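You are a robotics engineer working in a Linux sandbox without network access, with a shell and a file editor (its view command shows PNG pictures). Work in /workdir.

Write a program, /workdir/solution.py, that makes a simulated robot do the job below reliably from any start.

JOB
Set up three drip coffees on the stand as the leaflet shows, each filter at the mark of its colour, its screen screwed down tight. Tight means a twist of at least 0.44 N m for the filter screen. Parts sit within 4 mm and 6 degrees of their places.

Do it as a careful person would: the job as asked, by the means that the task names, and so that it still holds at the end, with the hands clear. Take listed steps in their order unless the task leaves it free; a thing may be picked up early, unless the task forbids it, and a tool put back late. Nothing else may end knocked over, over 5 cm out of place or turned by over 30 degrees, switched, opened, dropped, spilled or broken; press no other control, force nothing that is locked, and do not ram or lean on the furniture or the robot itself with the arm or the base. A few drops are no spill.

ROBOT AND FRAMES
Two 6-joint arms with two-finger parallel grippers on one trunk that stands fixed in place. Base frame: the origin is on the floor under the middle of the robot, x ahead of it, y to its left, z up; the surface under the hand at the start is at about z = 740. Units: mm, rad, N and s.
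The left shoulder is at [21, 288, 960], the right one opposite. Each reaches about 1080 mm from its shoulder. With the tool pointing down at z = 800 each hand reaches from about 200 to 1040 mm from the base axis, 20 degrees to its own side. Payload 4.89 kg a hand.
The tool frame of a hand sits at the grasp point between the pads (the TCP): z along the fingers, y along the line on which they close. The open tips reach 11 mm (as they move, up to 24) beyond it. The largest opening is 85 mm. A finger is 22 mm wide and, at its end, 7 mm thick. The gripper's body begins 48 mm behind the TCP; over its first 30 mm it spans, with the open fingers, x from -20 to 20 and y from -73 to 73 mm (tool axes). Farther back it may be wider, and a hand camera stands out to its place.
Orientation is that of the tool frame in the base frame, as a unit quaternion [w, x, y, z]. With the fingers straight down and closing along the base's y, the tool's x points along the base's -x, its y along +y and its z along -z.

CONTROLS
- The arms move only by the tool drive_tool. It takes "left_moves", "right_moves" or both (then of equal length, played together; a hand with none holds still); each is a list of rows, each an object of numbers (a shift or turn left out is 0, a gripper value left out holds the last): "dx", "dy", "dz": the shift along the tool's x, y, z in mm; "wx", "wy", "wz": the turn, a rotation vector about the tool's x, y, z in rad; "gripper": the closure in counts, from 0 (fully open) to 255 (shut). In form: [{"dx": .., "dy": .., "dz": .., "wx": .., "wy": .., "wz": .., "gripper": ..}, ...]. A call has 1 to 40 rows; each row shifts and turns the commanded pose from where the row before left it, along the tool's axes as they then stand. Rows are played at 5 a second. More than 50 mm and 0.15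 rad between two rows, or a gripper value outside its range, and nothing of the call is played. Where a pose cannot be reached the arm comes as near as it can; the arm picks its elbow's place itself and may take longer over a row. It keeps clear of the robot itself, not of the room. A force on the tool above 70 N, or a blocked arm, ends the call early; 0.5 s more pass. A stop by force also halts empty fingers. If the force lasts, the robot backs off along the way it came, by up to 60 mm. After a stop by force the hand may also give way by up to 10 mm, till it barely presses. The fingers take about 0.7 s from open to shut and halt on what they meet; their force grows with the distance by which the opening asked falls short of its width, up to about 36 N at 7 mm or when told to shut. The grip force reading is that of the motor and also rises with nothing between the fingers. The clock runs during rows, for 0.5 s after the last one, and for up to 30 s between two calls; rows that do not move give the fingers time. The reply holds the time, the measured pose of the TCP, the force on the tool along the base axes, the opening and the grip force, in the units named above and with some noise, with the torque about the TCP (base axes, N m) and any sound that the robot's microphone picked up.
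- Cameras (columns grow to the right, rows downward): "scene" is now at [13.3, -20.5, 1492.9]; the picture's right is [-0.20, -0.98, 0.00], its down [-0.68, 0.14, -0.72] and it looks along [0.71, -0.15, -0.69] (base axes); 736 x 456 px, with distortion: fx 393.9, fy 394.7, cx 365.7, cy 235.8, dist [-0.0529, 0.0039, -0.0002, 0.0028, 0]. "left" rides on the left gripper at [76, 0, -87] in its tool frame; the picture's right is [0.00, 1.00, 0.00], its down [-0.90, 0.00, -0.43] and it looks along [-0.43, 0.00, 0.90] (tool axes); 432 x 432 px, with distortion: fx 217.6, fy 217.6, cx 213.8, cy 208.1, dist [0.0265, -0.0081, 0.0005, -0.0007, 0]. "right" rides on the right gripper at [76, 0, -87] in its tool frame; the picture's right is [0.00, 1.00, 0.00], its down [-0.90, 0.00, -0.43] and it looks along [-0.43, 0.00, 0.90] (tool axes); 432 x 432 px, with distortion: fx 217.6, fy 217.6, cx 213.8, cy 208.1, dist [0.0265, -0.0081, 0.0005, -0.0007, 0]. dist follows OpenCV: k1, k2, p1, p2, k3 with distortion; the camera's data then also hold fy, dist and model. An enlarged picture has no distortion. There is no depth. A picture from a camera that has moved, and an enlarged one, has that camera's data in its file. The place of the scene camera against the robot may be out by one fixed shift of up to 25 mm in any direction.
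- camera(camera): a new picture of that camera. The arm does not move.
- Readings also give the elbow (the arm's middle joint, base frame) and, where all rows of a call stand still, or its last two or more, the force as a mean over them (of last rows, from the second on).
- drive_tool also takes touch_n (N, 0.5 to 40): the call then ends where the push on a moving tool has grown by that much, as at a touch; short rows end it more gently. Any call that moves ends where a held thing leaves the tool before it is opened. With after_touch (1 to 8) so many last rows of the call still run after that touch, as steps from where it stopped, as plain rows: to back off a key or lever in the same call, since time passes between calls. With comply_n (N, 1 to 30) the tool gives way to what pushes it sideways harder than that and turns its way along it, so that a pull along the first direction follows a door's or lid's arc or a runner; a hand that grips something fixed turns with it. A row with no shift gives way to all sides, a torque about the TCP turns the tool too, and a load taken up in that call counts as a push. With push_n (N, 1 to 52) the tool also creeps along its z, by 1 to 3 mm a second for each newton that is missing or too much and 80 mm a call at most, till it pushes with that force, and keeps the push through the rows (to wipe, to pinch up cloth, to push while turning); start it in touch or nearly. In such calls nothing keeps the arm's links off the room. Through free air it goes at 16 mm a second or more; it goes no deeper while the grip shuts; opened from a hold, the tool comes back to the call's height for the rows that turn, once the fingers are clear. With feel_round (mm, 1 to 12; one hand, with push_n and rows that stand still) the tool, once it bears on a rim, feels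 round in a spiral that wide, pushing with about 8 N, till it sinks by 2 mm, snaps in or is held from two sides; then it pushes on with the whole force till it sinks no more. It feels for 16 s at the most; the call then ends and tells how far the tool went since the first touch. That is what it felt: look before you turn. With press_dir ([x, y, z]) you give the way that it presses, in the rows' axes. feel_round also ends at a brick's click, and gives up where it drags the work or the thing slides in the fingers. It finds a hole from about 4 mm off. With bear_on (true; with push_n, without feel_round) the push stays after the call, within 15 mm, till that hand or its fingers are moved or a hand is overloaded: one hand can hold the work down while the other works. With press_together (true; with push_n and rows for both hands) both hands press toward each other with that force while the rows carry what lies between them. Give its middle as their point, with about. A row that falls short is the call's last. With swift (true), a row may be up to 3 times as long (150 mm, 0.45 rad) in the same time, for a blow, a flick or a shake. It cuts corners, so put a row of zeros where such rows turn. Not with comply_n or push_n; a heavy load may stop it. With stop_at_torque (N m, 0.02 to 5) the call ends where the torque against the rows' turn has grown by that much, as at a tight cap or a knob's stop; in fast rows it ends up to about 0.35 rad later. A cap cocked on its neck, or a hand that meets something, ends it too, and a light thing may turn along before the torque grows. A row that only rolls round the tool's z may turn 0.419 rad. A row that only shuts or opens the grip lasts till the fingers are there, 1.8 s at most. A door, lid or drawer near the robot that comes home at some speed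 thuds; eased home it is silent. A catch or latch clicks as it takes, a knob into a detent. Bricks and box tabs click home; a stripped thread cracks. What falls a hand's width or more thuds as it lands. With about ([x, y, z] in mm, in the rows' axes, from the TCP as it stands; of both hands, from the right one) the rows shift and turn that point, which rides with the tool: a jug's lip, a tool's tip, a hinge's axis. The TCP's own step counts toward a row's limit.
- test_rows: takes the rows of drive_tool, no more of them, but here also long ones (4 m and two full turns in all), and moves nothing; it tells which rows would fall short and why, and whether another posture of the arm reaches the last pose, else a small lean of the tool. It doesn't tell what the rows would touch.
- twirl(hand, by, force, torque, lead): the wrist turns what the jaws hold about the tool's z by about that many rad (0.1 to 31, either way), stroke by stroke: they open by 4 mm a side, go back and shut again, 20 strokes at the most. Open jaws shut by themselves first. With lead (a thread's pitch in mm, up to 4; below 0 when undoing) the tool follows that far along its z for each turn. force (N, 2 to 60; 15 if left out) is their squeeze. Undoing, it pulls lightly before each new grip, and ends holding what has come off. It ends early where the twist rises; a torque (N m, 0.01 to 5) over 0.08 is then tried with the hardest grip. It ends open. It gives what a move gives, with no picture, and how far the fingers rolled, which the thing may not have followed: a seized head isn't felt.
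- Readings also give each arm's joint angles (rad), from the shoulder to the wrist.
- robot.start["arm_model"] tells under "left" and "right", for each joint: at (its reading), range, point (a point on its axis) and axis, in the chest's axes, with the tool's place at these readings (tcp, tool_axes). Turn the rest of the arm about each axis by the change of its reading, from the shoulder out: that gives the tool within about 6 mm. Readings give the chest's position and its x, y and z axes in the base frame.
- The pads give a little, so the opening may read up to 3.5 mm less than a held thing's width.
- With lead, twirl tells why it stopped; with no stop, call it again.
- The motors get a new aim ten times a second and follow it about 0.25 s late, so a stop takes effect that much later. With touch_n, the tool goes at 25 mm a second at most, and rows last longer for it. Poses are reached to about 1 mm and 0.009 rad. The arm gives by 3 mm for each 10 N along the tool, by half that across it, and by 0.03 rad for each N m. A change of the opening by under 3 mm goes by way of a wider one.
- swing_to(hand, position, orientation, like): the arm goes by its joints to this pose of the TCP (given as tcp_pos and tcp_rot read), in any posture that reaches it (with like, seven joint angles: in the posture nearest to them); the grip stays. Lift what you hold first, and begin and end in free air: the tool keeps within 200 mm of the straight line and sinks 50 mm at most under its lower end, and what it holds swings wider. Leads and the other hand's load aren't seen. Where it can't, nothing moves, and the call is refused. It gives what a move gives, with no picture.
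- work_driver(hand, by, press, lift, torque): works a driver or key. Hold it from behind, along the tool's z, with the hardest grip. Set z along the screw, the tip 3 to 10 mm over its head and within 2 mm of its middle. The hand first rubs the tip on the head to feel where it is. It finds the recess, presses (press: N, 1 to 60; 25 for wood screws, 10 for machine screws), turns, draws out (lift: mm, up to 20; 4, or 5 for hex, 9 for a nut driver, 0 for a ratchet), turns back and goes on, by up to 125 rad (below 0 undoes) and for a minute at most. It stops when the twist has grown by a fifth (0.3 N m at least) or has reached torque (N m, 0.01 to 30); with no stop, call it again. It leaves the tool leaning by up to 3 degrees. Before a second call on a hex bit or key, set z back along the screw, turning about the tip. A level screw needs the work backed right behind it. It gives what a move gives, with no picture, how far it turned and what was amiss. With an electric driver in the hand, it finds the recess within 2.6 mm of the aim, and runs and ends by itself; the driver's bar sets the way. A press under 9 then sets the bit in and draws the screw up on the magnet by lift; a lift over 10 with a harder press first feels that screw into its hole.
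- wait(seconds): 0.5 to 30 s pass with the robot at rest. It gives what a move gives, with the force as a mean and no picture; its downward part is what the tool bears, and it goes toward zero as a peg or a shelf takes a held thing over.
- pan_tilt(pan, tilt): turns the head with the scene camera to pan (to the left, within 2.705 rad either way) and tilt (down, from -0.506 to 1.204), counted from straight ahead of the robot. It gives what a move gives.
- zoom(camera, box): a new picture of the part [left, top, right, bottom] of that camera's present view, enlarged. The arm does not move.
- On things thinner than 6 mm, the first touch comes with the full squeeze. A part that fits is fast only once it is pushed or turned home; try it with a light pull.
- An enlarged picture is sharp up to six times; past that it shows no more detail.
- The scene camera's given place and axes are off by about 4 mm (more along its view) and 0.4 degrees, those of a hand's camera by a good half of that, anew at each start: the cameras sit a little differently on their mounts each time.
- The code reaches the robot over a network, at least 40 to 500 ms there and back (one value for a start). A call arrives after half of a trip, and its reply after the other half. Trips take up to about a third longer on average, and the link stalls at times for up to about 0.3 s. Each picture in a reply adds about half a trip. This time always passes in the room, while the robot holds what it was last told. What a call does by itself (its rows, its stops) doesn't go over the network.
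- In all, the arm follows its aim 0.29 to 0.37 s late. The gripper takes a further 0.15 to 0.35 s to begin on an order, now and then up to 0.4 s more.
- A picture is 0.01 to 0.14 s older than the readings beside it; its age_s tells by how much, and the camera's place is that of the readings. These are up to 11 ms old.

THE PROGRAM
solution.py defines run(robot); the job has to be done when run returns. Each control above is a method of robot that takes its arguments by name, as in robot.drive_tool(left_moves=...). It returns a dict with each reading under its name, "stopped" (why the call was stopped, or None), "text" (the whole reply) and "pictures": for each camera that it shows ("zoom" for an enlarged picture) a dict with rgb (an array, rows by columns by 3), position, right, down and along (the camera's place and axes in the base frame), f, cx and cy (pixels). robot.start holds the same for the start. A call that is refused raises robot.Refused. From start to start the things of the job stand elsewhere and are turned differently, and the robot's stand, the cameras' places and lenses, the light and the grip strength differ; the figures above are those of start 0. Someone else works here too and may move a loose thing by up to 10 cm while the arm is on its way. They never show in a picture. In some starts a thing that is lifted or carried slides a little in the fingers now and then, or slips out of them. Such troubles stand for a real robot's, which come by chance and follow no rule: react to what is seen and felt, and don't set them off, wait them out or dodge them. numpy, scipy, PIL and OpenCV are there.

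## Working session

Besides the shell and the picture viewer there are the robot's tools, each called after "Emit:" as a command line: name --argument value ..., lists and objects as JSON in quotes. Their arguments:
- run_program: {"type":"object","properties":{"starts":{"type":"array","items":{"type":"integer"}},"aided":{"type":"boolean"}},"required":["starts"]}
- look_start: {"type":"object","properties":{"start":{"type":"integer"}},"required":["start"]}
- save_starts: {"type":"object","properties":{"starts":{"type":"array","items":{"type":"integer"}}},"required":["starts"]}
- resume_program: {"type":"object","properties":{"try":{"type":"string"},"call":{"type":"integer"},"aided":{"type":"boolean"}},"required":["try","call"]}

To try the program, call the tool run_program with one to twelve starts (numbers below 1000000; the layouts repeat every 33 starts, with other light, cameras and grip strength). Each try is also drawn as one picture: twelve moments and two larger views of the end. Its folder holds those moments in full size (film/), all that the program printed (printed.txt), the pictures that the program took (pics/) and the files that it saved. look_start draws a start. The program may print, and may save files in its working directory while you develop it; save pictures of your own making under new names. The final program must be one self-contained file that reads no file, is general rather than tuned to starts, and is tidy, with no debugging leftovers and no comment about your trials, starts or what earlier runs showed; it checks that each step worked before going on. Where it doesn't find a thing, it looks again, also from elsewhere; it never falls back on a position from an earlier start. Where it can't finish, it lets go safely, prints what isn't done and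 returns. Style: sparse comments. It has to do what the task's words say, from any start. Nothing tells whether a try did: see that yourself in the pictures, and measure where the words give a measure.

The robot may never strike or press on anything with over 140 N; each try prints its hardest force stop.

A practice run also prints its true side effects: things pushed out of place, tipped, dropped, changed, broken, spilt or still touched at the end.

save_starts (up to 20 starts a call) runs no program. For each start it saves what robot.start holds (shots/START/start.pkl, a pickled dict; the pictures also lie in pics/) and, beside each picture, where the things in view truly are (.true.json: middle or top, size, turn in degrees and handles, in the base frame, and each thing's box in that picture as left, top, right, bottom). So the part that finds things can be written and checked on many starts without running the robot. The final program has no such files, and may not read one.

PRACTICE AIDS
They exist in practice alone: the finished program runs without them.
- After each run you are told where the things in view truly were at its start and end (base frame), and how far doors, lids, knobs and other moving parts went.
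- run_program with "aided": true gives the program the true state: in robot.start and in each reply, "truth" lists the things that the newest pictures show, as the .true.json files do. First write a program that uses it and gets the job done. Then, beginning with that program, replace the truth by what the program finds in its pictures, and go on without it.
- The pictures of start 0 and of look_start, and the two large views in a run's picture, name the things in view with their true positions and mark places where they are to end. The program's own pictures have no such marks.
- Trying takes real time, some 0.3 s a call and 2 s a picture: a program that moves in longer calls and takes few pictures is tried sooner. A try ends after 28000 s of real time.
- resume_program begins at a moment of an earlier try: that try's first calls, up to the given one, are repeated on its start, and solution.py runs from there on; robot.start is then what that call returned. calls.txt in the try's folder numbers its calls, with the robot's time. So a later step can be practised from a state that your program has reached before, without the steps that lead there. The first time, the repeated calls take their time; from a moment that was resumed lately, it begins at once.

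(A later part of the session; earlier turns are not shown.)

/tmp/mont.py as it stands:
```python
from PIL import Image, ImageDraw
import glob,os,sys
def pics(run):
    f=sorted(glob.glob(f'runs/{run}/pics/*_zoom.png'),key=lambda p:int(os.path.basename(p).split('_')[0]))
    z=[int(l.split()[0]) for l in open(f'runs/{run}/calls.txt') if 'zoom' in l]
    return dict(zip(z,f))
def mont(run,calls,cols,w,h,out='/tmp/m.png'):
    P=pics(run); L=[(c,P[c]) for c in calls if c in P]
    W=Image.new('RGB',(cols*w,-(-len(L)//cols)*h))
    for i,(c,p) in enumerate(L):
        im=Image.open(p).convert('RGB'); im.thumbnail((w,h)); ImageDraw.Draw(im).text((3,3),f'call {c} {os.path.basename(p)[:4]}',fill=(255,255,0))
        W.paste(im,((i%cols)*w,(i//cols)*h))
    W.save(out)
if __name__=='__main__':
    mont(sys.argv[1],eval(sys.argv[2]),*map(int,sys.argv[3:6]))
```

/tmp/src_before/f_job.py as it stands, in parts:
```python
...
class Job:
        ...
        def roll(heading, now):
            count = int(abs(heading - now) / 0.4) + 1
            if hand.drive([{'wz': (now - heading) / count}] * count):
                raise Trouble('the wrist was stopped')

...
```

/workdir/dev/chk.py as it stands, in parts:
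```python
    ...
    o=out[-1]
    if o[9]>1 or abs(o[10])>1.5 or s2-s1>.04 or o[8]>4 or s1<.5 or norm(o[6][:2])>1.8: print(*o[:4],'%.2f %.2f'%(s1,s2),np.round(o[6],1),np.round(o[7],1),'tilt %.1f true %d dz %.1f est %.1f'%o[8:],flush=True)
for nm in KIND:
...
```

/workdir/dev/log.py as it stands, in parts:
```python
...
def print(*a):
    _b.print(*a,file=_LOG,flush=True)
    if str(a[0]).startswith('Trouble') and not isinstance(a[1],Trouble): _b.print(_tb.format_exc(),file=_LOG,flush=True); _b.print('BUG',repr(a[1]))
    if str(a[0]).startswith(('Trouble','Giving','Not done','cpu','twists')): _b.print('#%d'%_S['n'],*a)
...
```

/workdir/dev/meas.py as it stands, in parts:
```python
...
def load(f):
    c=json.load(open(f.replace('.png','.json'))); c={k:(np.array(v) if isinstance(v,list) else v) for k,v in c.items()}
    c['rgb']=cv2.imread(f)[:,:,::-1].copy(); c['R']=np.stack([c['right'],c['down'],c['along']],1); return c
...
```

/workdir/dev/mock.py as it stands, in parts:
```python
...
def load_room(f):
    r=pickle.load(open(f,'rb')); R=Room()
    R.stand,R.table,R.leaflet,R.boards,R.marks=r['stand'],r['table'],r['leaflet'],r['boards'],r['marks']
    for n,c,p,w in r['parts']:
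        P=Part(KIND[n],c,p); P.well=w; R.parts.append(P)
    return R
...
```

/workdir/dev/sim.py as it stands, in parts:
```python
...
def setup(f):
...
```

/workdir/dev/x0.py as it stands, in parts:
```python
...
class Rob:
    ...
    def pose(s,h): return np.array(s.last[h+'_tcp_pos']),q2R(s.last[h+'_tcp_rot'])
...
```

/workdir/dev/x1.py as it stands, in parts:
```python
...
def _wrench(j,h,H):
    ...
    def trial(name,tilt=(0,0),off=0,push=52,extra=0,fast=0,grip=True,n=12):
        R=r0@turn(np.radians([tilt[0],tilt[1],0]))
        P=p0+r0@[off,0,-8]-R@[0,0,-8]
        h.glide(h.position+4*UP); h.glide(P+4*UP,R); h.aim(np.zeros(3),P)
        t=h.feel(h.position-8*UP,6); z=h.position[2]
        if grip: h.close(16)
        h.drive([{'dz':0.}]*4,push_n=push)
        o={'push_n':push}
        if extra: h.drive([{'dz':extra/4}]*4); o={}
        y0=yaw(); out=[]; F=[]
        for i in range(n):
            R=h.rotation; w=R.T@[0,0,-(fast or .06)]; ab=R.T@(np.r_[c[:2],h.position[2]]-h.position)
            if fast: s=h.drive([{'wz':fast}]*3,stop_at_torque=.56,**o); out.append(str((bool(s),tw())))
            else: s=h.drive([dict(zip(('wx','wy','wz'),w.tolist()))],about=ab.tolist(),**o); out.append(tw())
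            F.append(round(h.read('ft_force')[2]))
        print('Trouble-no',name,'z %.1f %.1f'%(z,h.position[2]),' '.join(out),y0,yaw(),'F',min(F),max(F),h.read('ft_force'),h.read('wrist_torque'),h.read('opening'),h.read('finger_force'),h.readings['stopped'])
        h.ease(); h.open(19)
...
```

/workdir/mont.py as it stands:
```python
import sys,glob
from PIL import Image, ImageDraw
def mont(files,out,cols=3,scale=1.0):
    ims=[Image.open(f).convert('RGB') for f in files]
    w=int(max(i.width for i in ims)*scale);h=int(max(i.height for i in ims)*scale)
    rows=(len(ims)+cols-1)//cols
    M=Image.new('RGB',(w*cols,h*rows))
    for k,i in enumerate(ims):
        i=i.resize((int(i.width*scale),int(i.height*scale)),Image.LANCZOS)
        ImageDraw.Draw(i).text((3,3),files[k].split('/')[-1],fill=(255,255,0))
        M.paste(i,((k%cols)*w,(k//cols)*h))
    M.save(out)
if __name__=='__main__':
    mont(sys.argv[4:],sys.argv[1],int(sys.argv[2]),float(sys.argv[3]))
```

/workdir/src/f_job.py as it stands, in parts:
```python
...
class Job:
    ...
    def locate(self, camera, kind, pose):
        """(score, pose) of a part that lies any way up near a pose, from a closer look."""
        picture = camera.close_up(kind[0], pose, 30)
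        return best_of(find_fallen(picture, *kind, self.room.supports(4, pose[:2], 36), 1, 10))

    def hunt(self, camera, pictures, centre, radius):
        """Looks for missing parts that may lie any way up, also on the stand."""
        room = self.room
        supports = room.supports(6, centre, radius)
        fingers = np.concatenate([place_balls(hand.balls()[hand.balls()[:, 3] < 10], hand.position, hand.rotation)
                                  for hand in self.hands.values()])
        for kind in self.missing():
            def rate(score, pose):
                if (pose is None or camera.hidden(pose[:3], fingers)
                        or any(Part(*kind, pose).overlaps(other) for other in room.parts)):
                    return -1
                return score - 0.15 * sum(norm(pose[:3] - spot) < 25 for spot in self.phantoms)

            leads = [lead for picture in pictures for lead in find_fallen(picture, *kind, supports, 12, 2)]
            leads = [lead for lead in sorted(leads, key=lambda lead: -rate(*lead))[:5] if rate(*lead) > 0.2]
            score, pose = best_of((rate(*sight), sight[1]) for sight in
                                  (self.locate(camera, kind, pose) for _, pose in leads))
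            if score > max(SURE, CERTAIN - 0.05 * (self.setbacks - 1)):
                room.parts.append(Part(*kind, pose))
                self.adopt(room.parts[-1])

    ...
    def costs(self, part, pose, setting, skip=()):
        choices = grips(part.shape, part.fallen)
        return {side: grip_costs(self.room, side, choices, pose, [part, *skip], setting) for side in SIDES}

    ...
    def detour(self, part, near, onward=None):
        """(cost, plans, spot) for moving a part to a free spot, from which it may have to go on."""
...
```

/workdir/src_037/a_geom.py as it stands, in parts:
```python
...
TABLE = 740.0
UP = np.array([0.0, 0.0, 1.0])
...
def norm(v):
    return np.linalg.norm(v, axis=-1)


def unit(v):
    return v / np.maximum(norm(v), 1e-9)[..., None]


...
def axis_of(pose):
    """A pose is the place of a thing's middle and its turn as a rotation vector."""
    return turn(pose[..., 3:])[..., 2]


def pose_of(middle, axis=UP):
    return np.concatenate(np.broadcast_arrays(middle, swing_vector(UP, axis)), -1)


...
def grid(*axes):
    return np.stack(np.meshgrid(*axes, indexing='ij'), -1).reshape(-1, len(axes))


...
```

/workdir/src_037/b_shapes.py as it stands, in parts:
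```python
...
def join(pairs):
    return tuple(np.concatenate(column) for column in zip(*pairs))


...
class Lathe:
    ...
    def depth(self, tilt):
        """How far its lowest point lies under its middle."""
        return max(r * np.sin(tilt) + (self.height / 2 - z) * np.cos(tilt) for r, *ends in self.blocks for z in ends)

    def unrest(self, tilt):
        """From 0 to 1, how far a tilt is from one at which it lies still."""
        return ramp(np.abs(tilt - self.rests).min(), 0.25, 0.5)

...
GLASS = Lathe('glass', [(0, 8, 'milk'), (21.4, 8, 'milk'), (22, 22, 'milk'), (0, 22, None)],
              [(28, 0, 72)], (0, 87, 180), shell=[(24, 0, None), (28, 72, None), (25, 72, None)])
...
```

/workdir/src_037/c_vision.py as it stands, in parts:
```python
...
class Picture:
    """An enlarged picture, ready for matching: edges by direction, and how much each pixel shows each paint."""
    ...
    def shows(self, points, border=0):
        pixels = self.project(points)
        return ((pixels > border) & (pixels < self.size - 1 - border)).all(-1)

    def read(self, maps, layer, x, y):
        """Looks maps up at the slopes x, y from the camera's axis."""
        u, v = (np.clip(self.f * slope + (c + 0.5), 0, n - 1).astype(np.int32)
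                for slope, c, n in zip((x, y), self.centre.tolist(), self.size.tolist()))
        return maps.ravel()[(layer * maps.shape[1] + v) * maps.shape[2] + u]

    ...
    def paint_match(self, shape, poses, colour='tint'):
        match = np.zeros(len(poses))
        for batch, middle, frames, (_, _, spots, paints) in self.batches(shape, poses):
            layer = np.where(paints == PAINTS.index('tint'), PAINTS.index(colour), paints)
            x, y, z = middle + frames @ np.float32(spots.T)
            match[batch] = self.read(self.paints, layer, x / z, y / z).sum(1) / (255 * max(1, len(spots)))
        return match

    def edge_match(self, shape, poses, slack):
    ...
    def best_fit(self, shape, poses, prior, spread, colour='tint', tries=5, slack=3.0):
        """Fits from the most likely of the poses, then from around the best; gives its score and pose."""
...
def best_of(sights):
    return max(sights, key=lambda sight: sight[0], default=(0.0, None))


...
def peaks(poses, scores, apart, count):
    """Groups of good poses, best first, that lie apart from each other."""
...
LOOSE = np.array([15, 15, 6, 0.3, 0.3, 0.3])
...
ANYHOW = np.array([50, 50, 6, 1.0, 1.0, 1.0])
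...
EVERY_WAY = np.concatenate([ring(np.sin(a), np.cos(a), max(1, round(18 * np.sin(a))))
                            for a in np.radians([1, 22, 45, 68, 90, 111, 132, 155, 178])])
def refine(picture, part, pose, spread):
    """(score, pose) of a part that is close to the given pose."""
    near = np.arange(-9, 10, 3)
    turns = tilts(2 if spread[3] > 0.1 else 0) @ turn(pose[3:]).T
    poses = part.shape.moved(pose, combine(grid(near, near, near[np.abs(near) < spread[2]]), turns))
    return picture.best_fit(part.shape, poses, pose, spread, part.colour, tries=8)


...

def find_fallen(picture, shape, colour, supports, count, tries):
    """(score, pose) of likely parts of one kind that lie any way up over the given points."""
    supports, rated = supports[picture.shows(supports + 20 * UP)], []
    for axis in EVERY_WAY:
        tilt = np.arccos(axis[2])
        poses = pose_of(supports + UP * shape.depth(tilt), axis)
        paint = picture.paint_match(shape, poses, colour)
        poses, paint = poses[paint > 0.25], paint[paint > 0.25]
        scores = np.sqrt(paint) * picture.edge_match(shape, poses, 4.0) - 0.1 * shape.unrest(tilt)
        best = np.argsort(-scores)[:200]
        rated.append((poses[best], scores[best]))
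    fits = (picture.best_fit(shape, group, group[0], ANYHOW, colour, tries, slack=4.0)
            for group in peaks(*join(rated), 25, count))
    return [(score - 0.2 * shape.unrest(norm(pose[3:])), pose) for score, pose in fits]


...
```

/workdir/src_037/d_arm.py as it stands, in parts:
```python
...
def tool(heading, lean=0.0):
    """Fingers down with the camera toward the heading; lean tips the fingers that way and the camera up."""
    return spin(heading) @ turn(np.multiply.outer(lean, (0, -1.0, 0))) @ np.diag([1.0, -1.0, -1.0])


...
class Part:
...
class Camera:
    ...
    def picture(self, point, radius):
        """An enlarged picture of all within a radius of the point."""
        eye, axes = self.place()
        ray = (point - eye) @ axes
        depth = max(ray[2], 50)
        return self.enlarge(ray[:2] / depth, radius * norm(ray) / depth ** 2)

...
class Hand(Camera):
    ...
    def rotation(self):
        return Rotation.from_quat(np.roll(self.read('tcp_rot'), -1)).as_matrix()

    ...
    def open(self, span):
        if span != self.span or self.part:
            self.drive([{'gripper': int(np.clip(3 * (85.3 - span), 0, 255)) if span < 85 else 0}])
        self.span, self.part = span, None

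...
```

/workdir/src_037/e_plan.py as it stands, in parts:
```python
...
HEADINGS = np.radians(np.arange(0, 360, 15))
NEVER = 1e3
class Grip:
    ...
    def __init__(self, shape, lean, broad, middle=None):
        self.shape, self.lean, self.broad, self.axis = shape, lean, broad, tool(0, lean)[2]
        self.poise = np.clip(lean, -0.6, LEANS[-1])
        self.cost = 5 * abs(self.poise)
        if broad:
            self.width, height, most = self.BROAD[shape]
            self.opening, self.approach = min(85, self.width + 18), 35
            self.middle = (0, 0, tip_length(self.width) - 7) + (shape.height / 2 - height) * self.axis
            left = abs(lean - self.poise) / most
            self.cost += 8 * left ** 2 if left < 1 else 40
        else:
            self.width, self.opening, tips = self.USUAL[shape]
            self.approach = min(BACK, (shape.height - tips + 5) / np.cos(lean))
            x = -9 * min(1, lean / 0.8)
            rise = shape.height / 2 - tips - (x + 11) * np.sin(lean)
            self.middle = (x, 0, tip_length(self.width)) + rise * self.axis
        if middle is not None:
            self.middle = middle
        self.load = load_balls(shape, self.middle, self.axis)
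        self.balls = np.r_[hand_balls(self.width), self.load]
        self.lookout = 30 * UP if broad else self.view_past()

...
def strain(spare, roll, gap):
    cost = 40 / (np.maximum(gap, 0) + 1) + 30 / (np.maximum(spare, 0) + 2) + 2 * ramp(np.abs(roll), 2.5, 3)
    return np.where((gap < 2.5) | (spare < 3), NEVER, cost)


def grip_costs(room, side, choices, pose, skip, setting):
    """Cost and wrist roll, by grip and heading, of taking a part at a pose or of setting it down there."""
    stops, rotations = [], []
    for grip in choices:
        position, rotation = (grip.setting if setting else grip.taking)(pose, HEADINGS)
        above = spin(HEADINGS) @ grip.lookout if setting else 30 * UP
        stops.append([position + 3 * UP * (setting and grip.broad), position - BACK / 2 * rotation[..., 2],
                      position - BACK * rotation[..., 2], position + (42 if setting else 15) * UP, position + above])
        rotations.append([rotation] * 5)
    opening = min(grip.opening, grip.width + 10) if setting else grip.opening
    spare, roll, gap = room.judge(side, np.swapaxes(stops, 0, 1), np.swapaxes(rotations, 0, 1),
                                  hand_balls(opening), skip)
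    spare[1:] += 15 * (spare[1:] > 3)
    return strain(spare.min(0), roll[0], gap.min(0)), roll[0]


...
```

View /tmp/m.png

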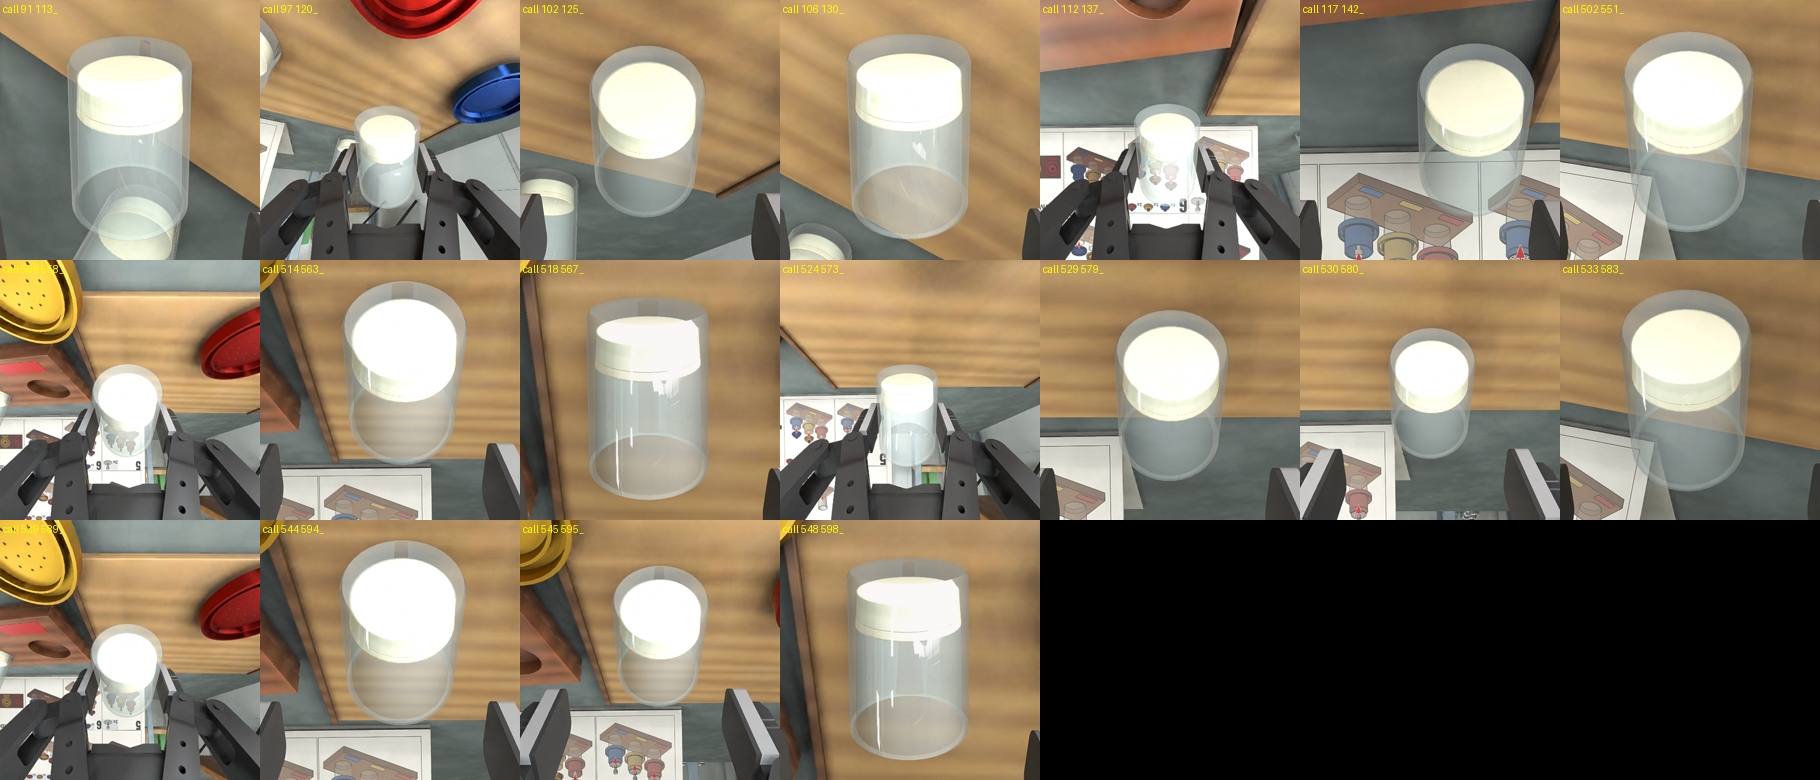

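```bash
cd /workdir && nproc && sed -n 1,30p dev/sim.py | cut -c1-220; ls runs/036_start*/room.pkl | wc -l; sed -n '/    def depth/,/^$/p;/    def unrest/,/^$/p' src/b_shapes.py; sed -n 118,136p src/b_shapes.py
```

```text
2
"""Whole job in the kinematic mock with perfect sight."""
import sys; sys.path.insert(0,'/workdir/dev')
import mock
from mock import *
V=[0]
def say(*a):
    if V[0]: print(*a,flush=True)
class Bot2(Bot):
    job=None; low=[]
    def rd(s):
        d=super().rd()
        for k in SIDES: d[k+'_ft_force']=[0,0,0]; d[k+'_opening']=50
        return d
    def zoom(s,**k): s.calls+=1; return None
def setup(f):
    b=Bot2(); j=Job(b); j.room=load_room(f); j.begun=True; j.log=[]
    j.look_round=lambda:[j.park(h) for h in j.hands.values()]
    j.note_parts=lambda *a:None; j.confirm=lambda *a:None; j.seated=lambda *a:True; j.inspect=lambda *a:None; j.sight_stand=lambda *a:None
    for h in j.hands.values():
        h.picture=lambda *a:None; h.holds=lambda:True
        def feel(p,force=4,step=3.5,h=h):
            name=sys._getframe(1).f_code.co_name
            if name=='lower' and step==1.6:
                L=sys._getframe(1).f_locals; h.move(p+(L['leeway']+3)*UP); return True
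            if name=='bring_stand' and force==8: h.move(p+5*UP); return True
            h.move(p); return False
        h.feel=feel
    j.run_down=lambda h,c,st,deep:(h.glide(np.r_[c,KNOB_HEIGHT]),h.drive([{'wz':(st[0]-deep)/20}]*20),h.glide(np.r_[c,DISC_HEIGHT]))
    j.wrench=lambda *a:0.56
    for n in ('carry','bring_stand','tighten','make_way','put_right'):
12
    def depth(self, tilt):
        """How far its lowest point lies under its middle."""
        return max(r * np.sin(tilt) + (self.height / 2 - z) * np.cos(tilt) for r, *ends in self.blocks for z in ends)

    def unrest(self, tilt):
        """From 0 to 1, how far a tilt is from one at which it lies still."""
        return ramp(np.abs(tilt - self.rests).min(), 0.25, 0.5)


# After each profile: the part as a pile of (radius, bottom, top), and the tilts at which it lies still.
GLASS = Lathe('glass', [(0, 8, 'milk'), (21.4, 8, 'milk'), (22, 22, 'milk'), (0, 22, None)],
              [(28, 0, 72)], (0, 87, 180), shell=[(24, 0, None), (28, 72, None), (25, 72, None)])
SAUCER = Lathe('saucer', [(r, z, 'tint') for r, z in (
    (0, 0), (24, 0), (24, 7), (40, 7), (40, 19), (37.7, 19), (37.7, 10), (31.2, 10), (31.2, 16), (29.3, 16),
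    (29.3, 10), (0, 10))], [(24, 0, 7), (40, 7, 19)], (0, 180))
CUP = Lathe('cup', [(0, 0, 'tint'), (28, 0, 'tint'), (28, 50, 'tint'), (25, 50, 'tint'), (25, 18, 'dark'),
                    (0, 18, None)], [(28, 0, 50)], (0, 90, 180))
SCREEN = Lathe('screen', [(r, z, 'steel') for r, z in (
    (0, 0), (23.25, 0), (23.25, 2), (5, 2), (5, 15), (3.8, 15), (3.8, 30), (7.8, 30), (7.8, 42), (0, 42))],
    [(23, 0, 3), (8, 3, 42)], (0, 111))
LID = Lathe('lid', [(r, z, 'tint') for r, z in (
    (0, 0), (24, 0), (24, 6), (29.5, 6), (29.5, 8), (24, 8), (24, 19), (20, 22))]
    + [(9, 22, 'dark'), (9, 36, 'dark'), (0, 36, None)], [(29.5, 0, 8), (24, 8, 22), (9, 22, 36)], (0, 126))
CUP_WITH_SCREEN = Lathe('cup', CUP.profile[:4] + [(25, 18, None)] + [(r, z + 18, p) for r, z, p in SCREEN.profile[1:]],
                        CUP.blocks, (0,))
TINTED = (SAUCER, CUP, LID)
STEPS = (GLASS, SAUCER, CUP, SCREEN, LID)
```

```bash
cd /workdir && export OMP_NUM_THREADS=1 OPENBLAS_NUM_THREADS=1; head -12 dev/mock.py | cut -c1-200; cat > dev/right.py <<'E'
"""How many moves until a lying glass/cup is stood up (planning only)."""
import sys,glob,time; sys.path.insert(0,'/workdir/dev')
from sim import *
import mock
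W=float(sys.argv[1]); G=Job.costs.__globals__; orig=G['grip_costs']
def gc(room,side,choices,pose,skip,setting):
    c,r=orig(room,side,choices,pose,skip,setting)
    if setting and W:
        away=np.array([(tool(HEADINGS,g.poise)@g.axis)[:,0] for g in choices])
        c=np.where(c<NEVER,c+W*away,c)
    return c,r
G['grip_costs']=gc
rng=np.random.default_rng(1); out=[]
for f in sorted(glob.glob('runs/036_start*/room.pkl')):
  for trial in range(3):
    j=setup(f); j=j[0] if isinstance(j,tuple) and isinstance(j[0],Job) else (j[1] if isinstance(j,tuple) else j); R=j.room
    part=[p for p in R.parts if p.shape is GLASS][trial]
    a=rng.uniform(-1,1)*(0.6 if trial else 3.14)
    def lay(p,z0,d): part.pose=pose_of(np.r_[p[:2],z0+26],np.r_[unit(d[:2])*np.sin(1.52),np.cos(1.52)])
    lay(part.pose,part.pose[2]-36,np.array([np.cos(a),np.sin(a)])); hist=[]
    for n in range(5):
        cost,plans,spot=j.detour(part,(R.table[0]+130,part.pose[1]))
        if not plans: hist.append('none'); break
        _,side,g,take,give=plans[0]
        if abs(g.lean-g.poise)<0.25: hist.append('UP%.0f'%cost); break
        d=tool(give,g.poise)@g.axis; lay(spot,spot[2]-36,d); hist.append('(%.0f,%.0f)%.0f'%(*spot[:2],np.degrees(np.arctan2(d[1],d[0]))))
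    print(f[9:-9],trial,'%.0f'%np.degrees(a),hist,flush=True)
E
tail -12 dev/sim.py | cut -c1-160; (timeout 560 python dev/right.py 0 > /tmp/r0.txt 2>&1 & timeout 560 python dev/right.py 10 > /tmp/r10.txt 2>&1; wait); paste -d'|' /tmp/r0.txt <(cut -d' ' -f4- /tmp/r10.txt)
```

```text
"""Kinematic mock: checks the planner on true layouts without the simulator."""
import sys,pickle,json,time,glob
sys.path.insert(0,'/workdir')
import numpy as np
src=''.join(open(f).read() for f in sorted(glob.glob('/workdir/src/[a-y]_*.py')))
exec(compile(src,'sol','exec'))
KIND={'glass':GLASS,'saucer':SAUCER,'cup':CUP,'screen':SCREEN,'lid':LID}
def load_room(f):
    r=pickle.load(open(f,'rb')); R=Room()
    R.stand,R.table,R.leaflet,R.boards,R.marks=r['stand'],r['table'],r['leaflet'],r['boards'],r['marks']
    for n,c,p,w in r['parts']:
        P=Part(KIND[n],c,p); P.well=w; R.parts.append(P)
            else: j.log.append(n)
            s0=j.room.stand.copy(); r=f(*a)
            if n=='bring_stand': d=j.room.stand-s0; j.log.append('(%.0f,%.0f,%.0f)'%(d[0],d[1],np.degrees(d[5])))
            return r
        setattr(j,n,w)
    return b,j
if __name__=='__main__':
    V[0]='-v' in sys.argv
    for f in [a for a in sys.argv[1:] if a[0]!='-']:
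        b,j=setup(f); t=time.time()
        j.work(); j.leave(); j.report()
        print(f.split('/')[1],'%.0fs cpu, robot %.0f s'%(time.time()-t,b.rd()['t']),' '.join(j.log),flush=True)
start200 0 4 ['(855,230)15', 'UP22']|['(755,30)-135', 'UP9']
start200 1 31 ['UP12']|['UP12']
start200 2 -24 ['(755,30)-30', 'UP10']|['(755,30)-150', 'UP7']
start207 0 161 ['UP9']|['UP9']
start207 1 -13 ['(804,134)-15', 'UP17']|['(804,134)-135', 'UP8']
start207 2 -5 ['(804,134)-15', 'UP19']|['(804,134)-135', 'UP8']
start210 0 118 ['UP10']|['UP10']
start210 1 -6 ['(804,354)-0', '(929,179)-15', '(1029,254)-0', '(929,254)-0', '(804,354)-0']|['(754,-96)-135', 'UP10']
start210 2 3 ['(929,179)-0', '(804,154)-0', 'UP23']|['(804,354)135', 'UP6']
start220 0 -170 ['UP9']|['UP9']
start220 1 17 ['UP6']|['UP6']
start220 2 3 ['UP13']|['UP13']
start222 0 -61 ['(889,157)-30', '(664,-268)-60', 'UP9']|['(764,32)-135', 'UP10']
start222 1 20 ['(889,157)30', '(764,32)15', 'UP12']|['(764,32)-120', 'UP8']
start222 2 -14 ['UP10']|['UP10']
start224 0 -17 ['(928,208)-30', '(903,133)-30', '(853,208)-30', 'UP25']|['(753,-117)-120', 'UP9']
start224 1 -25 ['UP10']|['UP10']
start224 2 -7 ['UP17']|['UP18']
start225 0 -107 ['UP9']|['UP9']
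start225 1 -16 ['(739,304)-30', 'UP11']|['(664,-221)-135', 'UP7']
start225 2 17 ['(739,279)15', 'UP11']|['(739,279)135', 'UP7']
start229 0 -79 ['UP14']|['UP14']
start229 1 -1 ['(878,353)-15', '(878,253)-30', 'UP20']|['(753,128)-150', 'UP7']
start229 2 33 ['UP12']|['UP12']
start231 0 166 ['UP10']|['UP10']
start231 1 15 ['(814,230)15', 'UP17']|['(764,305)150', 'UP7']
start231 2 3 ['(764,305)-0', 'UP22']|['(764,305)135', 'UP6']
start232 0 -80 ['UP14']|['UP14']
start232 1 -23 ['(853,356)-15', 'UP17']|['(728,31)-150', 'UP7']
start232 2 32 ['UP8']|['UP8']
start86 0 6 ['(805,309)-0', 'UP22']|['(805,309)135', 'UP7']
start86 1 -26 ['(805,359)-30', 'UP16']|['(805,359)105', 'UP7']
start86 2 8 ['(880,184)15', '(805,284)30', 'UP12']|['(805,284)120', 'UP6']
start90 0 100 ['(788,32)60', 'UP8']|['(788,32)75', 'UP8']
start90 1 8 ['(888,157)15', '(663,-268)-15', 'UP7']|['(763,32)-135', 'UP9']
start90 2 29 ['UP8']|['UP8']
```

```bash
cd /workdir && export OMP_NUM_THREADS=1 OPENBLAS_NUM_THREADS=1; python - <<'E'
p='src/e_plan.py'
s=open(p).read()
def sub(a,b):
    global s
    assert s.count(a)==1,a
    s=s.replace(a,b)
sub("""        self.cost = 5 * abs(self.poise)
""","""        self.cost, self.stands = 5 * abs(self.poise), True
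""")
sub("""            self.cost += 8 * left ** 2 if left < 1 else 40
""","""            self.stands = left < 1
            self.cost += 8 * left ** 2 if self.stands else 36
""")
sub("""    stops, rotations = [], []
    for grip in choices:
""","""    stops, rotations, tops = [], [], []
    for grip in choices:
""")
sub("""        rotations.append([rotation] * 5)
""","""        rotations.append([rotation] * 5)
        tops.append(rotation[:, :2] @ grip.axis * (setting and not grip.stands))
""")
sub("""    return strain(spare.min(0), roll[0], gap.min(0)), roll[0]
""","""    # What cannot be stood up in one go is laid down with its top toward the robot, and not at the table's edge.
    tops = np.array(tops)
    awkward = tops[..., 0] + norm(tops) * (1 + (pose[0] - room.table[0] < 110))
    return strain(spare.min(0), roll[0], gap.min(0)) + 10 * awkward, roll[0]
""")
open(p,'w').write(s)
E
(timeout 500 python dev/right.py 0 > /tmp/r1.txt 2>&1 &) ; cat > dev/lying.py <<'E'
import sys; sys.path[:0]=['/workdir/dev','/tmp']
from mock import *
from mont import pics
from PIL import Image
P=pics('038_start115')
def shot(c):
    d=json.load(open(P[c][:-4]+'.json')); d['rgb']=np.array(Image.open(P[c]).convert('RGB')); return d
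for c in eval(sys.argv[1]):
    d=shot(c)
    if 'f' not in d: print(d.keys()); break
    pic=Picture(d); h,w=d['rgb'].shape[:2]
    ray=pic.axes@np.r_[(np.array([w/2,h/2])-pic.centre)/pic.f,1]; p=pic.eye+ray*(TABLE+32-pic.eye[2])/ray[2]
    near=np.arange(-40,41,4)
    sup=np.concatenate([grid(p[0]+near,p[1]+near,[z]) for z in (TABLE,TABLE+8)])
    s,pose=best_of(find_fallen(pic,GLASS,'tint',sup,2,10))
    if pose is None: print(c,'none'); continue
    s2,p2=refine(pic,Part(GLASS,'tint',pose),pose,LOOSE)
    print(c,'%.2f %.2f'%(s,s2),np.round(p2[:3]),np.round(axis_of(p2),2),'edge %.2f paint %.2f'%(pic.edge_match(GLASS,p2[None],0.5)[0],pic.paint_match(GLASS,p2[None])[0]),flush=True)
E
python dev/lying.py "[69,91,102,117,230,231,258,269,273,284,285,292,355,429,459,460,476,487,514,518,544]"; sleep 100; cat /tmp/r1.txt | cut -d' ' -f4- | tr '\n' ' '
```

```text
['(755,30)-135', 'UP9'] ['UP12'] ['(755,30)-150', 'UP7'] ['UP9'] ['(804,134)-135', 'UP8'] ['(804,134)-135', 'UP8'] ['UP10'] ['(804,354)120', 'UP7'] ['(804,354)135', 'UP6'] ['UP9'] ['UP6'] ['UP13'] ['(764,32)-135', 'UP10'] ['(764,32)-120', 'UP8'] ['UP10'] ['(853,208)-120', 'UP9'] ['UP10'] ['UP17'] ['UP9'] ['(739,104)-135', 'UP8'] ['(739,279)135', 'UP7'] ['UP14'] ['(753,128)-150', 'UP7'] ['UP12'] ['UP10'] ['(764,305)150', 'UP7'] ['(764,305)135', 'UP6'] ['UP14'] ['(803,131)-135', 'UP7'] ['UP8'] ['(805,309)135', 'UP7'] ['(805,359)105', 'UP7'] ['(805,284)120', 'UP6'] ['(788,32)75', 'UP8'] ['(763,32)-135', 'UP9'] ['UP8'] Traceback (most recent call last):
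  File "/workdir/dev/lying.py", line 3, in <module>
    from mont import pics
ImportError: cannot import name 'pics' from 'mont' (/workdir/mont.py)
```

```bash
cd /workdir && export OMP_NUM_THREADS=1 OPENBLAS_NUM_THREADS=1; cp /tmp/mont.py dev/callpics.py; sed -i 's/from mont import/from callpics import/' dev/lying.py; python dev/lying.py "[69,91,102,117,230,231,258,269,273,284,285,292,355,429,459,460,476,487,514,518,544]"; sed -n '/^class Lathe/,/def depth/p' src/b_shapes.py
```

```text
69 0.62 0.62 [976. 240. 775.] [0.85 0.52 0.06] edge 0.70 paint 0.79
91 0.73 0.74 [979. 241. 775.] [0.85 0.52 0.05] edge 0.79 paint 0.87
102 0.74 0.74 [896. 285. 776.] [0.88 0.47 0.07] edge 0.77 paint 0.93
117 0.78 0.79 [971.  49. 768.] [1.   0.05 0.07] edge 0.79 paint 1.00
230 0.40 0.41 [966.  42. 761.] [0.02 1.   0.06] edge 0.47 paint 0.82
231 0.45 0.47 [966.  42. 761.] [0.01 1.   0.05] edge 0.52 paint 0.85
258 0.38 0.40 [945.  26. 784.] [ 0.23 -0.14  0.96] edge 0.40 paint 0.99
269 0.66 0.66 [884. 142. 776.] [ 1.   -0.04  0.07] edge 0.79 paint 0.70
273 0.74 0.74 [884. 143. 776.] [ 1.   -0.03  0.07] edge 0.78 paint 0.92
284 0.36 0.54 [839. 120. 779.] [ 0.92 -0.08 -0.38] edge 0.58 paint 0.87
285 0.38 0.53 [838. 121. 779.] [ 0.93 -0.05 -0.37] edge 0.57 paint 0.87
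292 0.47 0.46 [853. 116. 769.] [ 0.   -0.99 -0.11] edge 0.46 paint 1.00
355 0.46 0.47 [847. 115. 775.] [ 0.   -0.99 -0.1 ] edge 0.47 paint 1.00
429 0.47 0.48 [805. 120. 772.] [-1.    0.02 -0.08] edge 0.50 paint 0.95
459 0.38 0.41 [813. 165. 757.] [-0.98 -0.19 -0.08] edge 0.43 paint 0.95
460 0.35 0.43 [809. 123. 789.] [-0.07  0.34  0.94] edge 0.44 paint 0.95
476 0.48 0.48 [805. 120. 772.] [-1.    0.02 -0.07] edge 0.49 paint 0.97
487 0.28 0.33 [831. 126. 768.] [ 0.   -0.9   0.44] edge 0.41 paint 0.70
514 0.35 0.53 [843. 136. 778.] [ 0.91  0.1  -0.4 ] edge 0.57 paint 0.86
518 0.67 0.69 [808. 133. 776.] [1.   0.02 0.07] edge 0.80 paint 0.76
544 0.36 0.50 [840. 134. 779.] [ 0.93  0.04 -0.38] edge 0.54 paint 0.86
class Lathe:
    """A round part. Profiles are (radius, height, paint of the face that follows), from its foot."""

    def __init__(self, name, profile, blocks, rests, shell=()):
        self.name, self.profile, self.blocks, self.rests = name, profile, blocks, np.radians(rests)
        self.radius = max(r for r, _, _ in blocks)
        self.height = max(top for _, _, top in blocks)
        self.faces = [(np.array(a[:2], float), np.array(b[:2], float), a[2])
                      for line in (profile, shell) for a, b in zip(line, line[1:])]
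        section = np.zeros((4 * 80, 4 * 45), np.uint8)
        cv2.fillPoly(section, [np.array([(4 * r, 4 * z + 8) for r, z, _ in profile], np.int32)], 1)
        self.section = cv2.erode(section, np.ones((5, 5), np.uint8)).astype(bool)

    def depth(self, tilt):
```

```bash
cd /workdir && export OMP_NUM_THREADS=1 OPENBLAS_NUM_THREADS=1; cat > dev/lying2.py <<'E'
import sys; sys.path[:0]=['/workdir/dev']
from mock import *
from callpics import pics
from PIL import Image
P=pics('038_start115')
def shot(c):
    d=json.load(open(P[c][:-4]+'.json')); d['rgb']=np.array(Image.open(P[c]).convert('RGB')); return d
def rated_(picture,shape,colour,supports):
    supports, rated = supports[picture.shows(supports + 20 * UP)], []
    for axis in EVERY_WAY:
        tilt = np.arccos(axis[2])
        poses = pose_of(supports + UP * shape.depth(tilt), axis)
        paint = picture.paint_match(shape, poses, colour)
        poses, paint = poses[paint > 0.25], paint[paint > 0.25]
        scores = np.sqrt(paint) * picture.edge_match(shape, poses, 4.0) - 0.1 * shape.unrest(tilt)
        best = np.argsort(-scores)[:200]
        rated.append((poses[best], scores[best]))
    return rated
def byway(picture,shape,colour,rated,count,tries):
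    ways=sorted((r for r in rated if len(r[1])),key=lambda r:-r[1][0])[:count]
    fits=(picture.best_fit(shape,g[:40],g[0],ANYHOW,colour,tries,slack=4.0) for g,_ in ways)
    return [(score - 0.2 * shape.unrest(norm(pose[3:])), pose) for score, pose in fits]
TRUE={69:(977,240),117:(971,49),230:(970,35),231:(970,35),258:(970,35),284:(808,120),285:(808,120),292:(808,120),355:(808,120),429:(808,120),459:(808,120),460:(808,120),476:(808,120),487:(808,120),514:(808,133),544:(808,133)}
if __name__=='__main__':
  for c in eval(sys.argv[1]):
    pic=Picture(shot(c)); p=TRUE[c]; near=np.arange(-36,37,4)
    sup=grid(p[0]+near+3,p[1]+near-5,[TABLE+8*(p[0]<950)])
    t=time.time(); s,pose=best_of(find_fallen(pic,GLASS,'tint',sup,1,10)); t1=time.time()
    F=byway(pic,GLASS,'tint',rated_(pic,GLASS,'tint',sup),16,3); k=int(np.argmax([f[0] for f in F])); s2,p2=F[k]
    s3,p3=refine(pic,Part(GLASS,'tint',pose),pose_of(np.r_[p,sup[0,2]+27],np.array([.998,0,.06])),LOOSE)
    f=lambda s,p:'%.2f %s %s'%(s,np.round(p[:3]),np.round(axis_of(p),1)+0) if p is not None else '-'
    print(c,'old',f(s,pose),'| new',k,f(s2,p2),'| guess',f(s3,p3),'%.1f %.1f'%(t1-t,time.time()-t1),flush=True)
E
python dev/lying2.py "list(TRUE)"
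```

```text
69 old 0.61 [976. 240. 774.] [0.9 0.5 0.1] | new 0 0.61 [976. 240. 774.] [0.9 0.5 0.1] | guess 0.41 [979. 241. 760.] [0.9 0.5 0.1] 0.5 0.9
117 old 0.78 [972.  49. 768.] [1.  0.  0.1] | new 0 0.79 [972.  49. 768.] [1.  0.  0.1] | guess 0.78 [972.  49. 768.] [1.  0.1 0.1] 0.9 1.0
230 old 0.40 [966.  42. 764.] [0. 1. 0.] | new 3 0.65 [957.  32. 767.] [1.  0.  0.1] | guess 0.59 [957.  32. 769.] [1.  0.  0.1] 0.3 0.9
231 old 0.45 [967.  43. 759.] [0.  1.  0.1] | new 5 0.60 [957.  32. 767.] [1.  0.  0.1] | guess 0.60 [957.  32. 767.] [1.  0.  0.1] 0.4 1.0
258 old 0.37 [945.  26. 784.] [ 0.2 -0.1  1. ] | new 5 0.77 [959.  29. 767.] [1.  0.  0.1] | guess 0.76 [958.  28. 767.] [1.  0.  0.1] 0.7 1.1
284 old 0.37 [820. 124. 776.] [-1.  -0.1 -0.1] | new 1 0.61 [805. 123. 776.] [1.  0.  0.1] | guess 0.61 [805. 123. 776.] [1.  0.  0.1] 0.6 1.0
285 old 0.29 [805. 122. 780.] [-1.   0.  -0.3] | new 3 0.59 [805. 123. 776.] [1.  0.  0.1] | guess 0.60 [805. 123. 776.] [1.  0.  0.1] 0.5 1.0
292 old 0.32 [818. 126. 776.] [-1.  -0.1 -0.1] | new 14 0.58 [815. 126. 774.] [1. 0. 0.] | guess 0.59 [815. 126. 774.] [1.  0.  0.1] 0.3 0.5
355 old 0.15 [831. 121. 793.] [ 0.8  0.1 -0.5] | new 8 0.58 [815. 126. 774.] [1.  0.  0.1] | guess 0.58 [815. 126. 774.] [1. 0. 0.] 0.2 0.5
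429 old 0.48 [805. 119. 772.] [-1.   0.  -0.1] | new 7 0.62 [805. 121. 774.] [1.  0.  0.1] | guess 0.62 [805. 122. 774.] [1.  0.  0.1] 0.6 0.7
459 old 0.29 [815. 149. 780.] [-1.  -0.2 -0.1] | new 0 0.27 [815. 146. 778.] [-1.  -0.2 -0.1] | guess 0.39 [805. 124. 776.] [1.  0.  0.1] 0.4 0.8
460 old 0.30 [811. 126. 786.] [-0.2  0.3  0.9] | new 10 0.61 [805. 124. 776.] [1.  0.  0.1] | guess 0.61 [805. 125. 776.] [1.  0.  0.1] 0.4 0.8
476 old 0.47 [805. 120. 771.] [-1.   0.  -0.1] | new 5 0.62 [805. 121. 775.] [1.  0.  0.1] | guess 0.63 [805. 122. 774.] [1.  0.  0.1] 0.3 0.7
487 old 0.54 [805. 124. 776.] [1.  0.  0.1] | new 1 0.72 [805. 124. 777.] [1.  0.  0.1] | guess 0.72 [805. 124. 777.] [1.  0.  0.1] 0.4 0.8
514 old 0.32 [819. 133. 786.] [-1.  -0.2  0.2] | new 4 0.60 [808. 134. 775.] [1.  0.  0.1] | guess 0.61 [808. 134. 775.] [1.  0.  0.1] 0.5 1.0
544 old 0.29 [825. 131. 772.] [-1.   0.1 -0.2] | new 5 0.60 [806. 133. 775.] [1.  0.  0.1] | guess 0.60 [806. 133. 775.] [1.  0.  0.1] 0.5 1.0
```

```bash
cd /workdir && export OMP_NUM_THREADS=1 OPENBLAS_NUM_THREADS=1; cat > dev/lying3.py <<'E'
import sys,re,os; sys.path[:0]=['/workdir/dev']
from lying2 import *
import lying2
rows=[]
for log in sorted(glob.glob('runs/0[23]*/log.txt')):
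    run=log.split('/')[1]; seen={}
    for l in open(log):
        m=re.match(r'\s*#(\d+) locate (\w+) (\w+) (\w+) from \[(.*?)\] (\S+) \(\[(.*?)\].*truth d=\[(.*?)\] tilt (\S+)',l)
        if m and os.path.exists(f'runs/{run}/room.pkl'):
            fr=np.array(m[5].split(),float); key=(m[2],m[3],m[4],*np.round(fr[:2]/40))
            if key in seen or len(seen)>11: continue
            seen[key]=1
            rows.append((run,int(m[1]),m[2],m[3],m[4],fr,np.array(m[7].split(','),float)-np.array(m[8].split(),float),float(m[9])))
k=int(sys.argv[1]); out=[]
for run,c,cam,name,col,fr,true,tilt in rows[k::2]:
    lying2.P=pics(run)
    if c not in lying2.P: continue
    r=pickle.load(open(f'runs/{run}/room.pkl','rb')); R=load_room(f'runs/{run}/room.pkl')
    pic=Picture(shot(c),r['head'] if cam=='scene' else r['mounts'][cam]); sh=KIND[name]
    if not pic.shows(fr): continue
    sup=R.supports(4,fr[:2],36)
    a=best_of(find_fallen(pic,sh,col,sup,1,10)); b=best_of(byway(pic,sh,col,rated_(pic,sh,col,sup),24,3))
    ok=lambda p: p is not None and norm(p[:3]-true)<9 and abs(np.degrees(norm(p[3:]))-tilt)<15
    print(run,c,cam,name,'there' if norm(fr[:2]-true[:2])<45 else 'false','tilt %.0f'%tilt,'%.2f'%a[0],int(ok(a[1])),'%.2f'%b[0],int(ok(b[1])),flush=True)
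E
(timeout 550 python dev/lying3.py 0 > /tmp/l0.txt 2>&1 & timeout 550 python dev/lying3.py 1 > /tmp/l1.txt 2>&1; wait); cat /tmp/l0.txt /tmp/l1.txt | sort > /tmp/l.txt; wc -l /tmp/l.txt; awk '$5=="there"{n[$4]++;a[$4]+=$9;b[$4]+=$11;sa[$4]+=$8;sb[$4]+=$10} END{for(k in n)print "there",k,n[k],"old ok",a[k],"new ok",b[k],sa[k]/n[k],sb[k]/n[k]}' /tmp/l.txt;  awk '$5=="false"{n[$4]++;a[$4]+=($8>.42);b[$4]+=($10>.42);c[$4]+=($8>.56);d[$4]+=($10>.56)} END{for(k in n)print "false",k,n[k],">.42 old/new",a[k],b[k],">.56",c[k],d[k]}' /tmp/l.txt; awk '$5=="there" && ($9!=$11 || $8-$10>0.03)' /tmp/l.txt | head -30; awk '$5=="false" && $10>.5' /tmp/l.txt | head
```

```text
28 /tmp/l.txt
there saucer 6 old ok 5 new ok 5 0.718333 0.716667
there lid 3 old ok 3 new ok 3 0.506667 0.513333
there glass 5 old ok 5 new ok 5 0.738 0.738
false saucer 1 >.42 old/new 0 0 >.56 0 0
false lid 6 >.42 old/new 0 0 >.56 0 0
false glass 7 >.42 old/new 0 0 >.56 0 0
```

```bash
cd /workdir && export OMP_NUM_THREADS=1 OPENBLAS_NUM_THREADS=1; python - <<'E'
def sub(p,a,b):
    s=open(p).read(); assert s.count(a)==1,a
    open(p,'w').write(s.replace(a,b))
v='src/c_vision.py'
sub(v,'''def find_fallen(picture, shape, colour, supports, count, tries):
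    """(score, pose) of likely parts of one kind that lie any way up over the given points."""
''','''def find_fallen(picture, shape, colour, supports, tries, places=0, ways=0):
    """(score, pose) of a part that lies any way up over the given points, at its likeliest places or ways up."""
''')
sub(v,'''    fits = (picture.best_fit(shape, group, group[0], ANYHOW, colour, tries, slack=4.0)
            for group in peaks(*join(rated), 25, count))
''','''    rated.sort(key=lambda way: -way[1].max(initial=-1))
    groups = [*peaks(*join(rated), 25, places), *(poses[:40] for poses, _ in rated[:ways] if len(poses))]
    fits = (picture.best_fit(shape, group, group[0], ANYHOW, colour, tries, slack=4.0) for group in groups)
''')
j='src/f_job.py'
sub(j,"self.room.supports(4, pose[:2], 36), 1, 10))","self.room.supports(4, pose[:2], 36), 3, ways=24))")
sub(j,"find_fallen(picture, *kind, supports, 12, 2)]","find_fallen(picture, *kind, supports, 2, places=12)]")
E
grep -n "find_fallen" src/*.py; awk 'length>120' src/*.py; cat > /tmp/ph.py <<'E'
import sys; sys.path[:0]=['/workdir/dev']
from lying2 import *
for c,p,z in [(246,(729,59),0),(300,(729,59),0),(428,(729,59),0),(440,(729,59),0),(475,(729,59),0),(292,(808,120),8),(285,(808,120),8),(231,(965,35),0)]:
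    pic=Picture(shot(c)); near=np.arange(-36,37,4)
    s,pose=best_of(find_fallen(pic,GLASS,'tint',grid(p[0]+near,p[1]+near,[TABLE+z]),3,ways=24)); print(c,round(s,2),np.round(pose[:3]))
E
python /tmp/ph.py; ./build.sh dev/log.py
```

```text
src/c_vision.py:223:def find_fallen(picture, shape, colour, supports, tries, places=0, ways=0):
src/f_job.py:148:        return best_of(find_fallen(picture, *kind, self.room.supports(4, pose[:2], 36), 3, ways=24))
src/f_job.py:163:            leads = [lead for picture in pictures for lead in find_fallen(picture, *kind, supports, 2, places=12)]
246 0.48 [726.  28. 791.]
300 0.47 [726.  31. 787.]
428 0.44 [728.  30. 793.]
440 0.22 [729.  59. 767.]
475 0.47 [726.  29. 790.]
292 0.58 [815. 126. 774.]
285 0.59 [805. 123. 776.]
231 0.6 [957.  32. 767.]
```

Emit:
resume_program --try "038_start115" --call 57 --aided true

```text
start 115: the program crashed; ended at 126 s after 0 calls; force stops 0; side effects: none; picture: runs/039_start115/film.png
truly, at the start (base frame, mm): coffee stand middle [883.0, -71.0, 752.0], turned -91.0 degrees; milk glass middle [935.0, 155.0, 784.0], turned 91.0 degrees; red drip saucer middle [778.0, 238.0, 757.0], turned -91.0 degrees; red filter cup middle [789.0, -282.0, 773.0], turned 169.0 degrees; red filter lid middle [872.0, -500.0, 766.0], turned -84.0 degrees; milk glass middle [946.0, 284.0, 784.0], turned 120.0 degrees; gold drip saucer middle [729.0, 59.0, 752.0], turned 93.0 degrees; gold filter cup middle [954.0, -270.0, 773.0], turned -96.0 degrees; gold filter lid middle [796.0, -386.0, 766.0], turned -6.0 degrees; milk glass middle [1048.0, 282.0, 776.0], turned 82.0 degrees; blue drip saucer middle [820.0, 374.0, 757.0], turned 164.0 degrees; blue filter cup middle [976.0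, -474.0, 773.0], turned -27.0 degrees; blue filter lid middle [703.0, -117.0, 758.0], turned -51.0 degrees; filter screen middle [870.0, -301.0, 769.0], turned 178.0 degrees; filter screen middle [888.0, -369.0, 769.0], turned 172.0 degrees; filter screen middle [703.0, -409.0, 761.0], turned 107.0 degrees
truly, at the end (base frame, mm): coffee stand middle [855.0, -71.0, 752.0], turned -82.0 degrees; milk glass middle [978.0, 241.0, 773.0], turned -58.0 degrees; red drip saucer middle [778.0, 238.0, 757.0], turned -91.0 degrees; red filter cup middle [789.0, -282.0, 773.0], turned 169.0 degrees; red filter lid middle [872.0, -500.0, 766.0], turned -84.0 degrees; milk glass middle [946.0, 284.0, 784.0], turned 120.0 degrees; gold drip saucer middle [729.0, 59.0, 752.0], turned 93.0 degrees; gold filter cup middle [954.0, -270.0, 773.0], turned -96.0 degrees; gold filter lid middle [796.0, -386.0, 766.0], turned -6.0 degrees; milk glass middle [1048.0, 282.0, 776.0], turned 82.0 degrees; blue drip saucer middle [820.0, 374.0, 757.0], turned 164.0 degrees; blue filter cup middle [976.0, -474.0, 773.0], turned -27.0 degrees; blue filter lid middle [703.0, -117.0, 758.0], turned -51.0 degrees; filter screen middle [870.0, -301.0, 769.0], turned 178.0 degrees; filter screen middle [888.0, -369.0, 769.0], turned 172.0 degrees; filter screen middle [703.0, -409.0, 761.0], turned 107.0 degrees
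Traceback (most recent call last):
  File "solution.py", line 1954, in run
    _run(_Spy(robot))
    ~~~~^^^^^^^^^^^^^
  File "solution.py", line 1868, in run
    job = Job(robot)
  File "solution.py", line 1150, in __init__
    self.room, self.head = Room(), Head(robot)
                                   ~~~~^^^^^^^
  File "solution.py", line 811, in __init__
    super().__init__(robot, 'scene')
    ~~~~~~~~~~~~~~~~^^^^^^^^^^^^^^^^
  File "solution.py", line 783, in __init__
    self.robot, self.name, self.lens, self.mount = robot, name, robot.start['pictures'][name], np.zeros(6)
                                                                ~~~~~~~~~~~~~~~~~~~~~~~^^^^^^
KeyError: 'scene'
```

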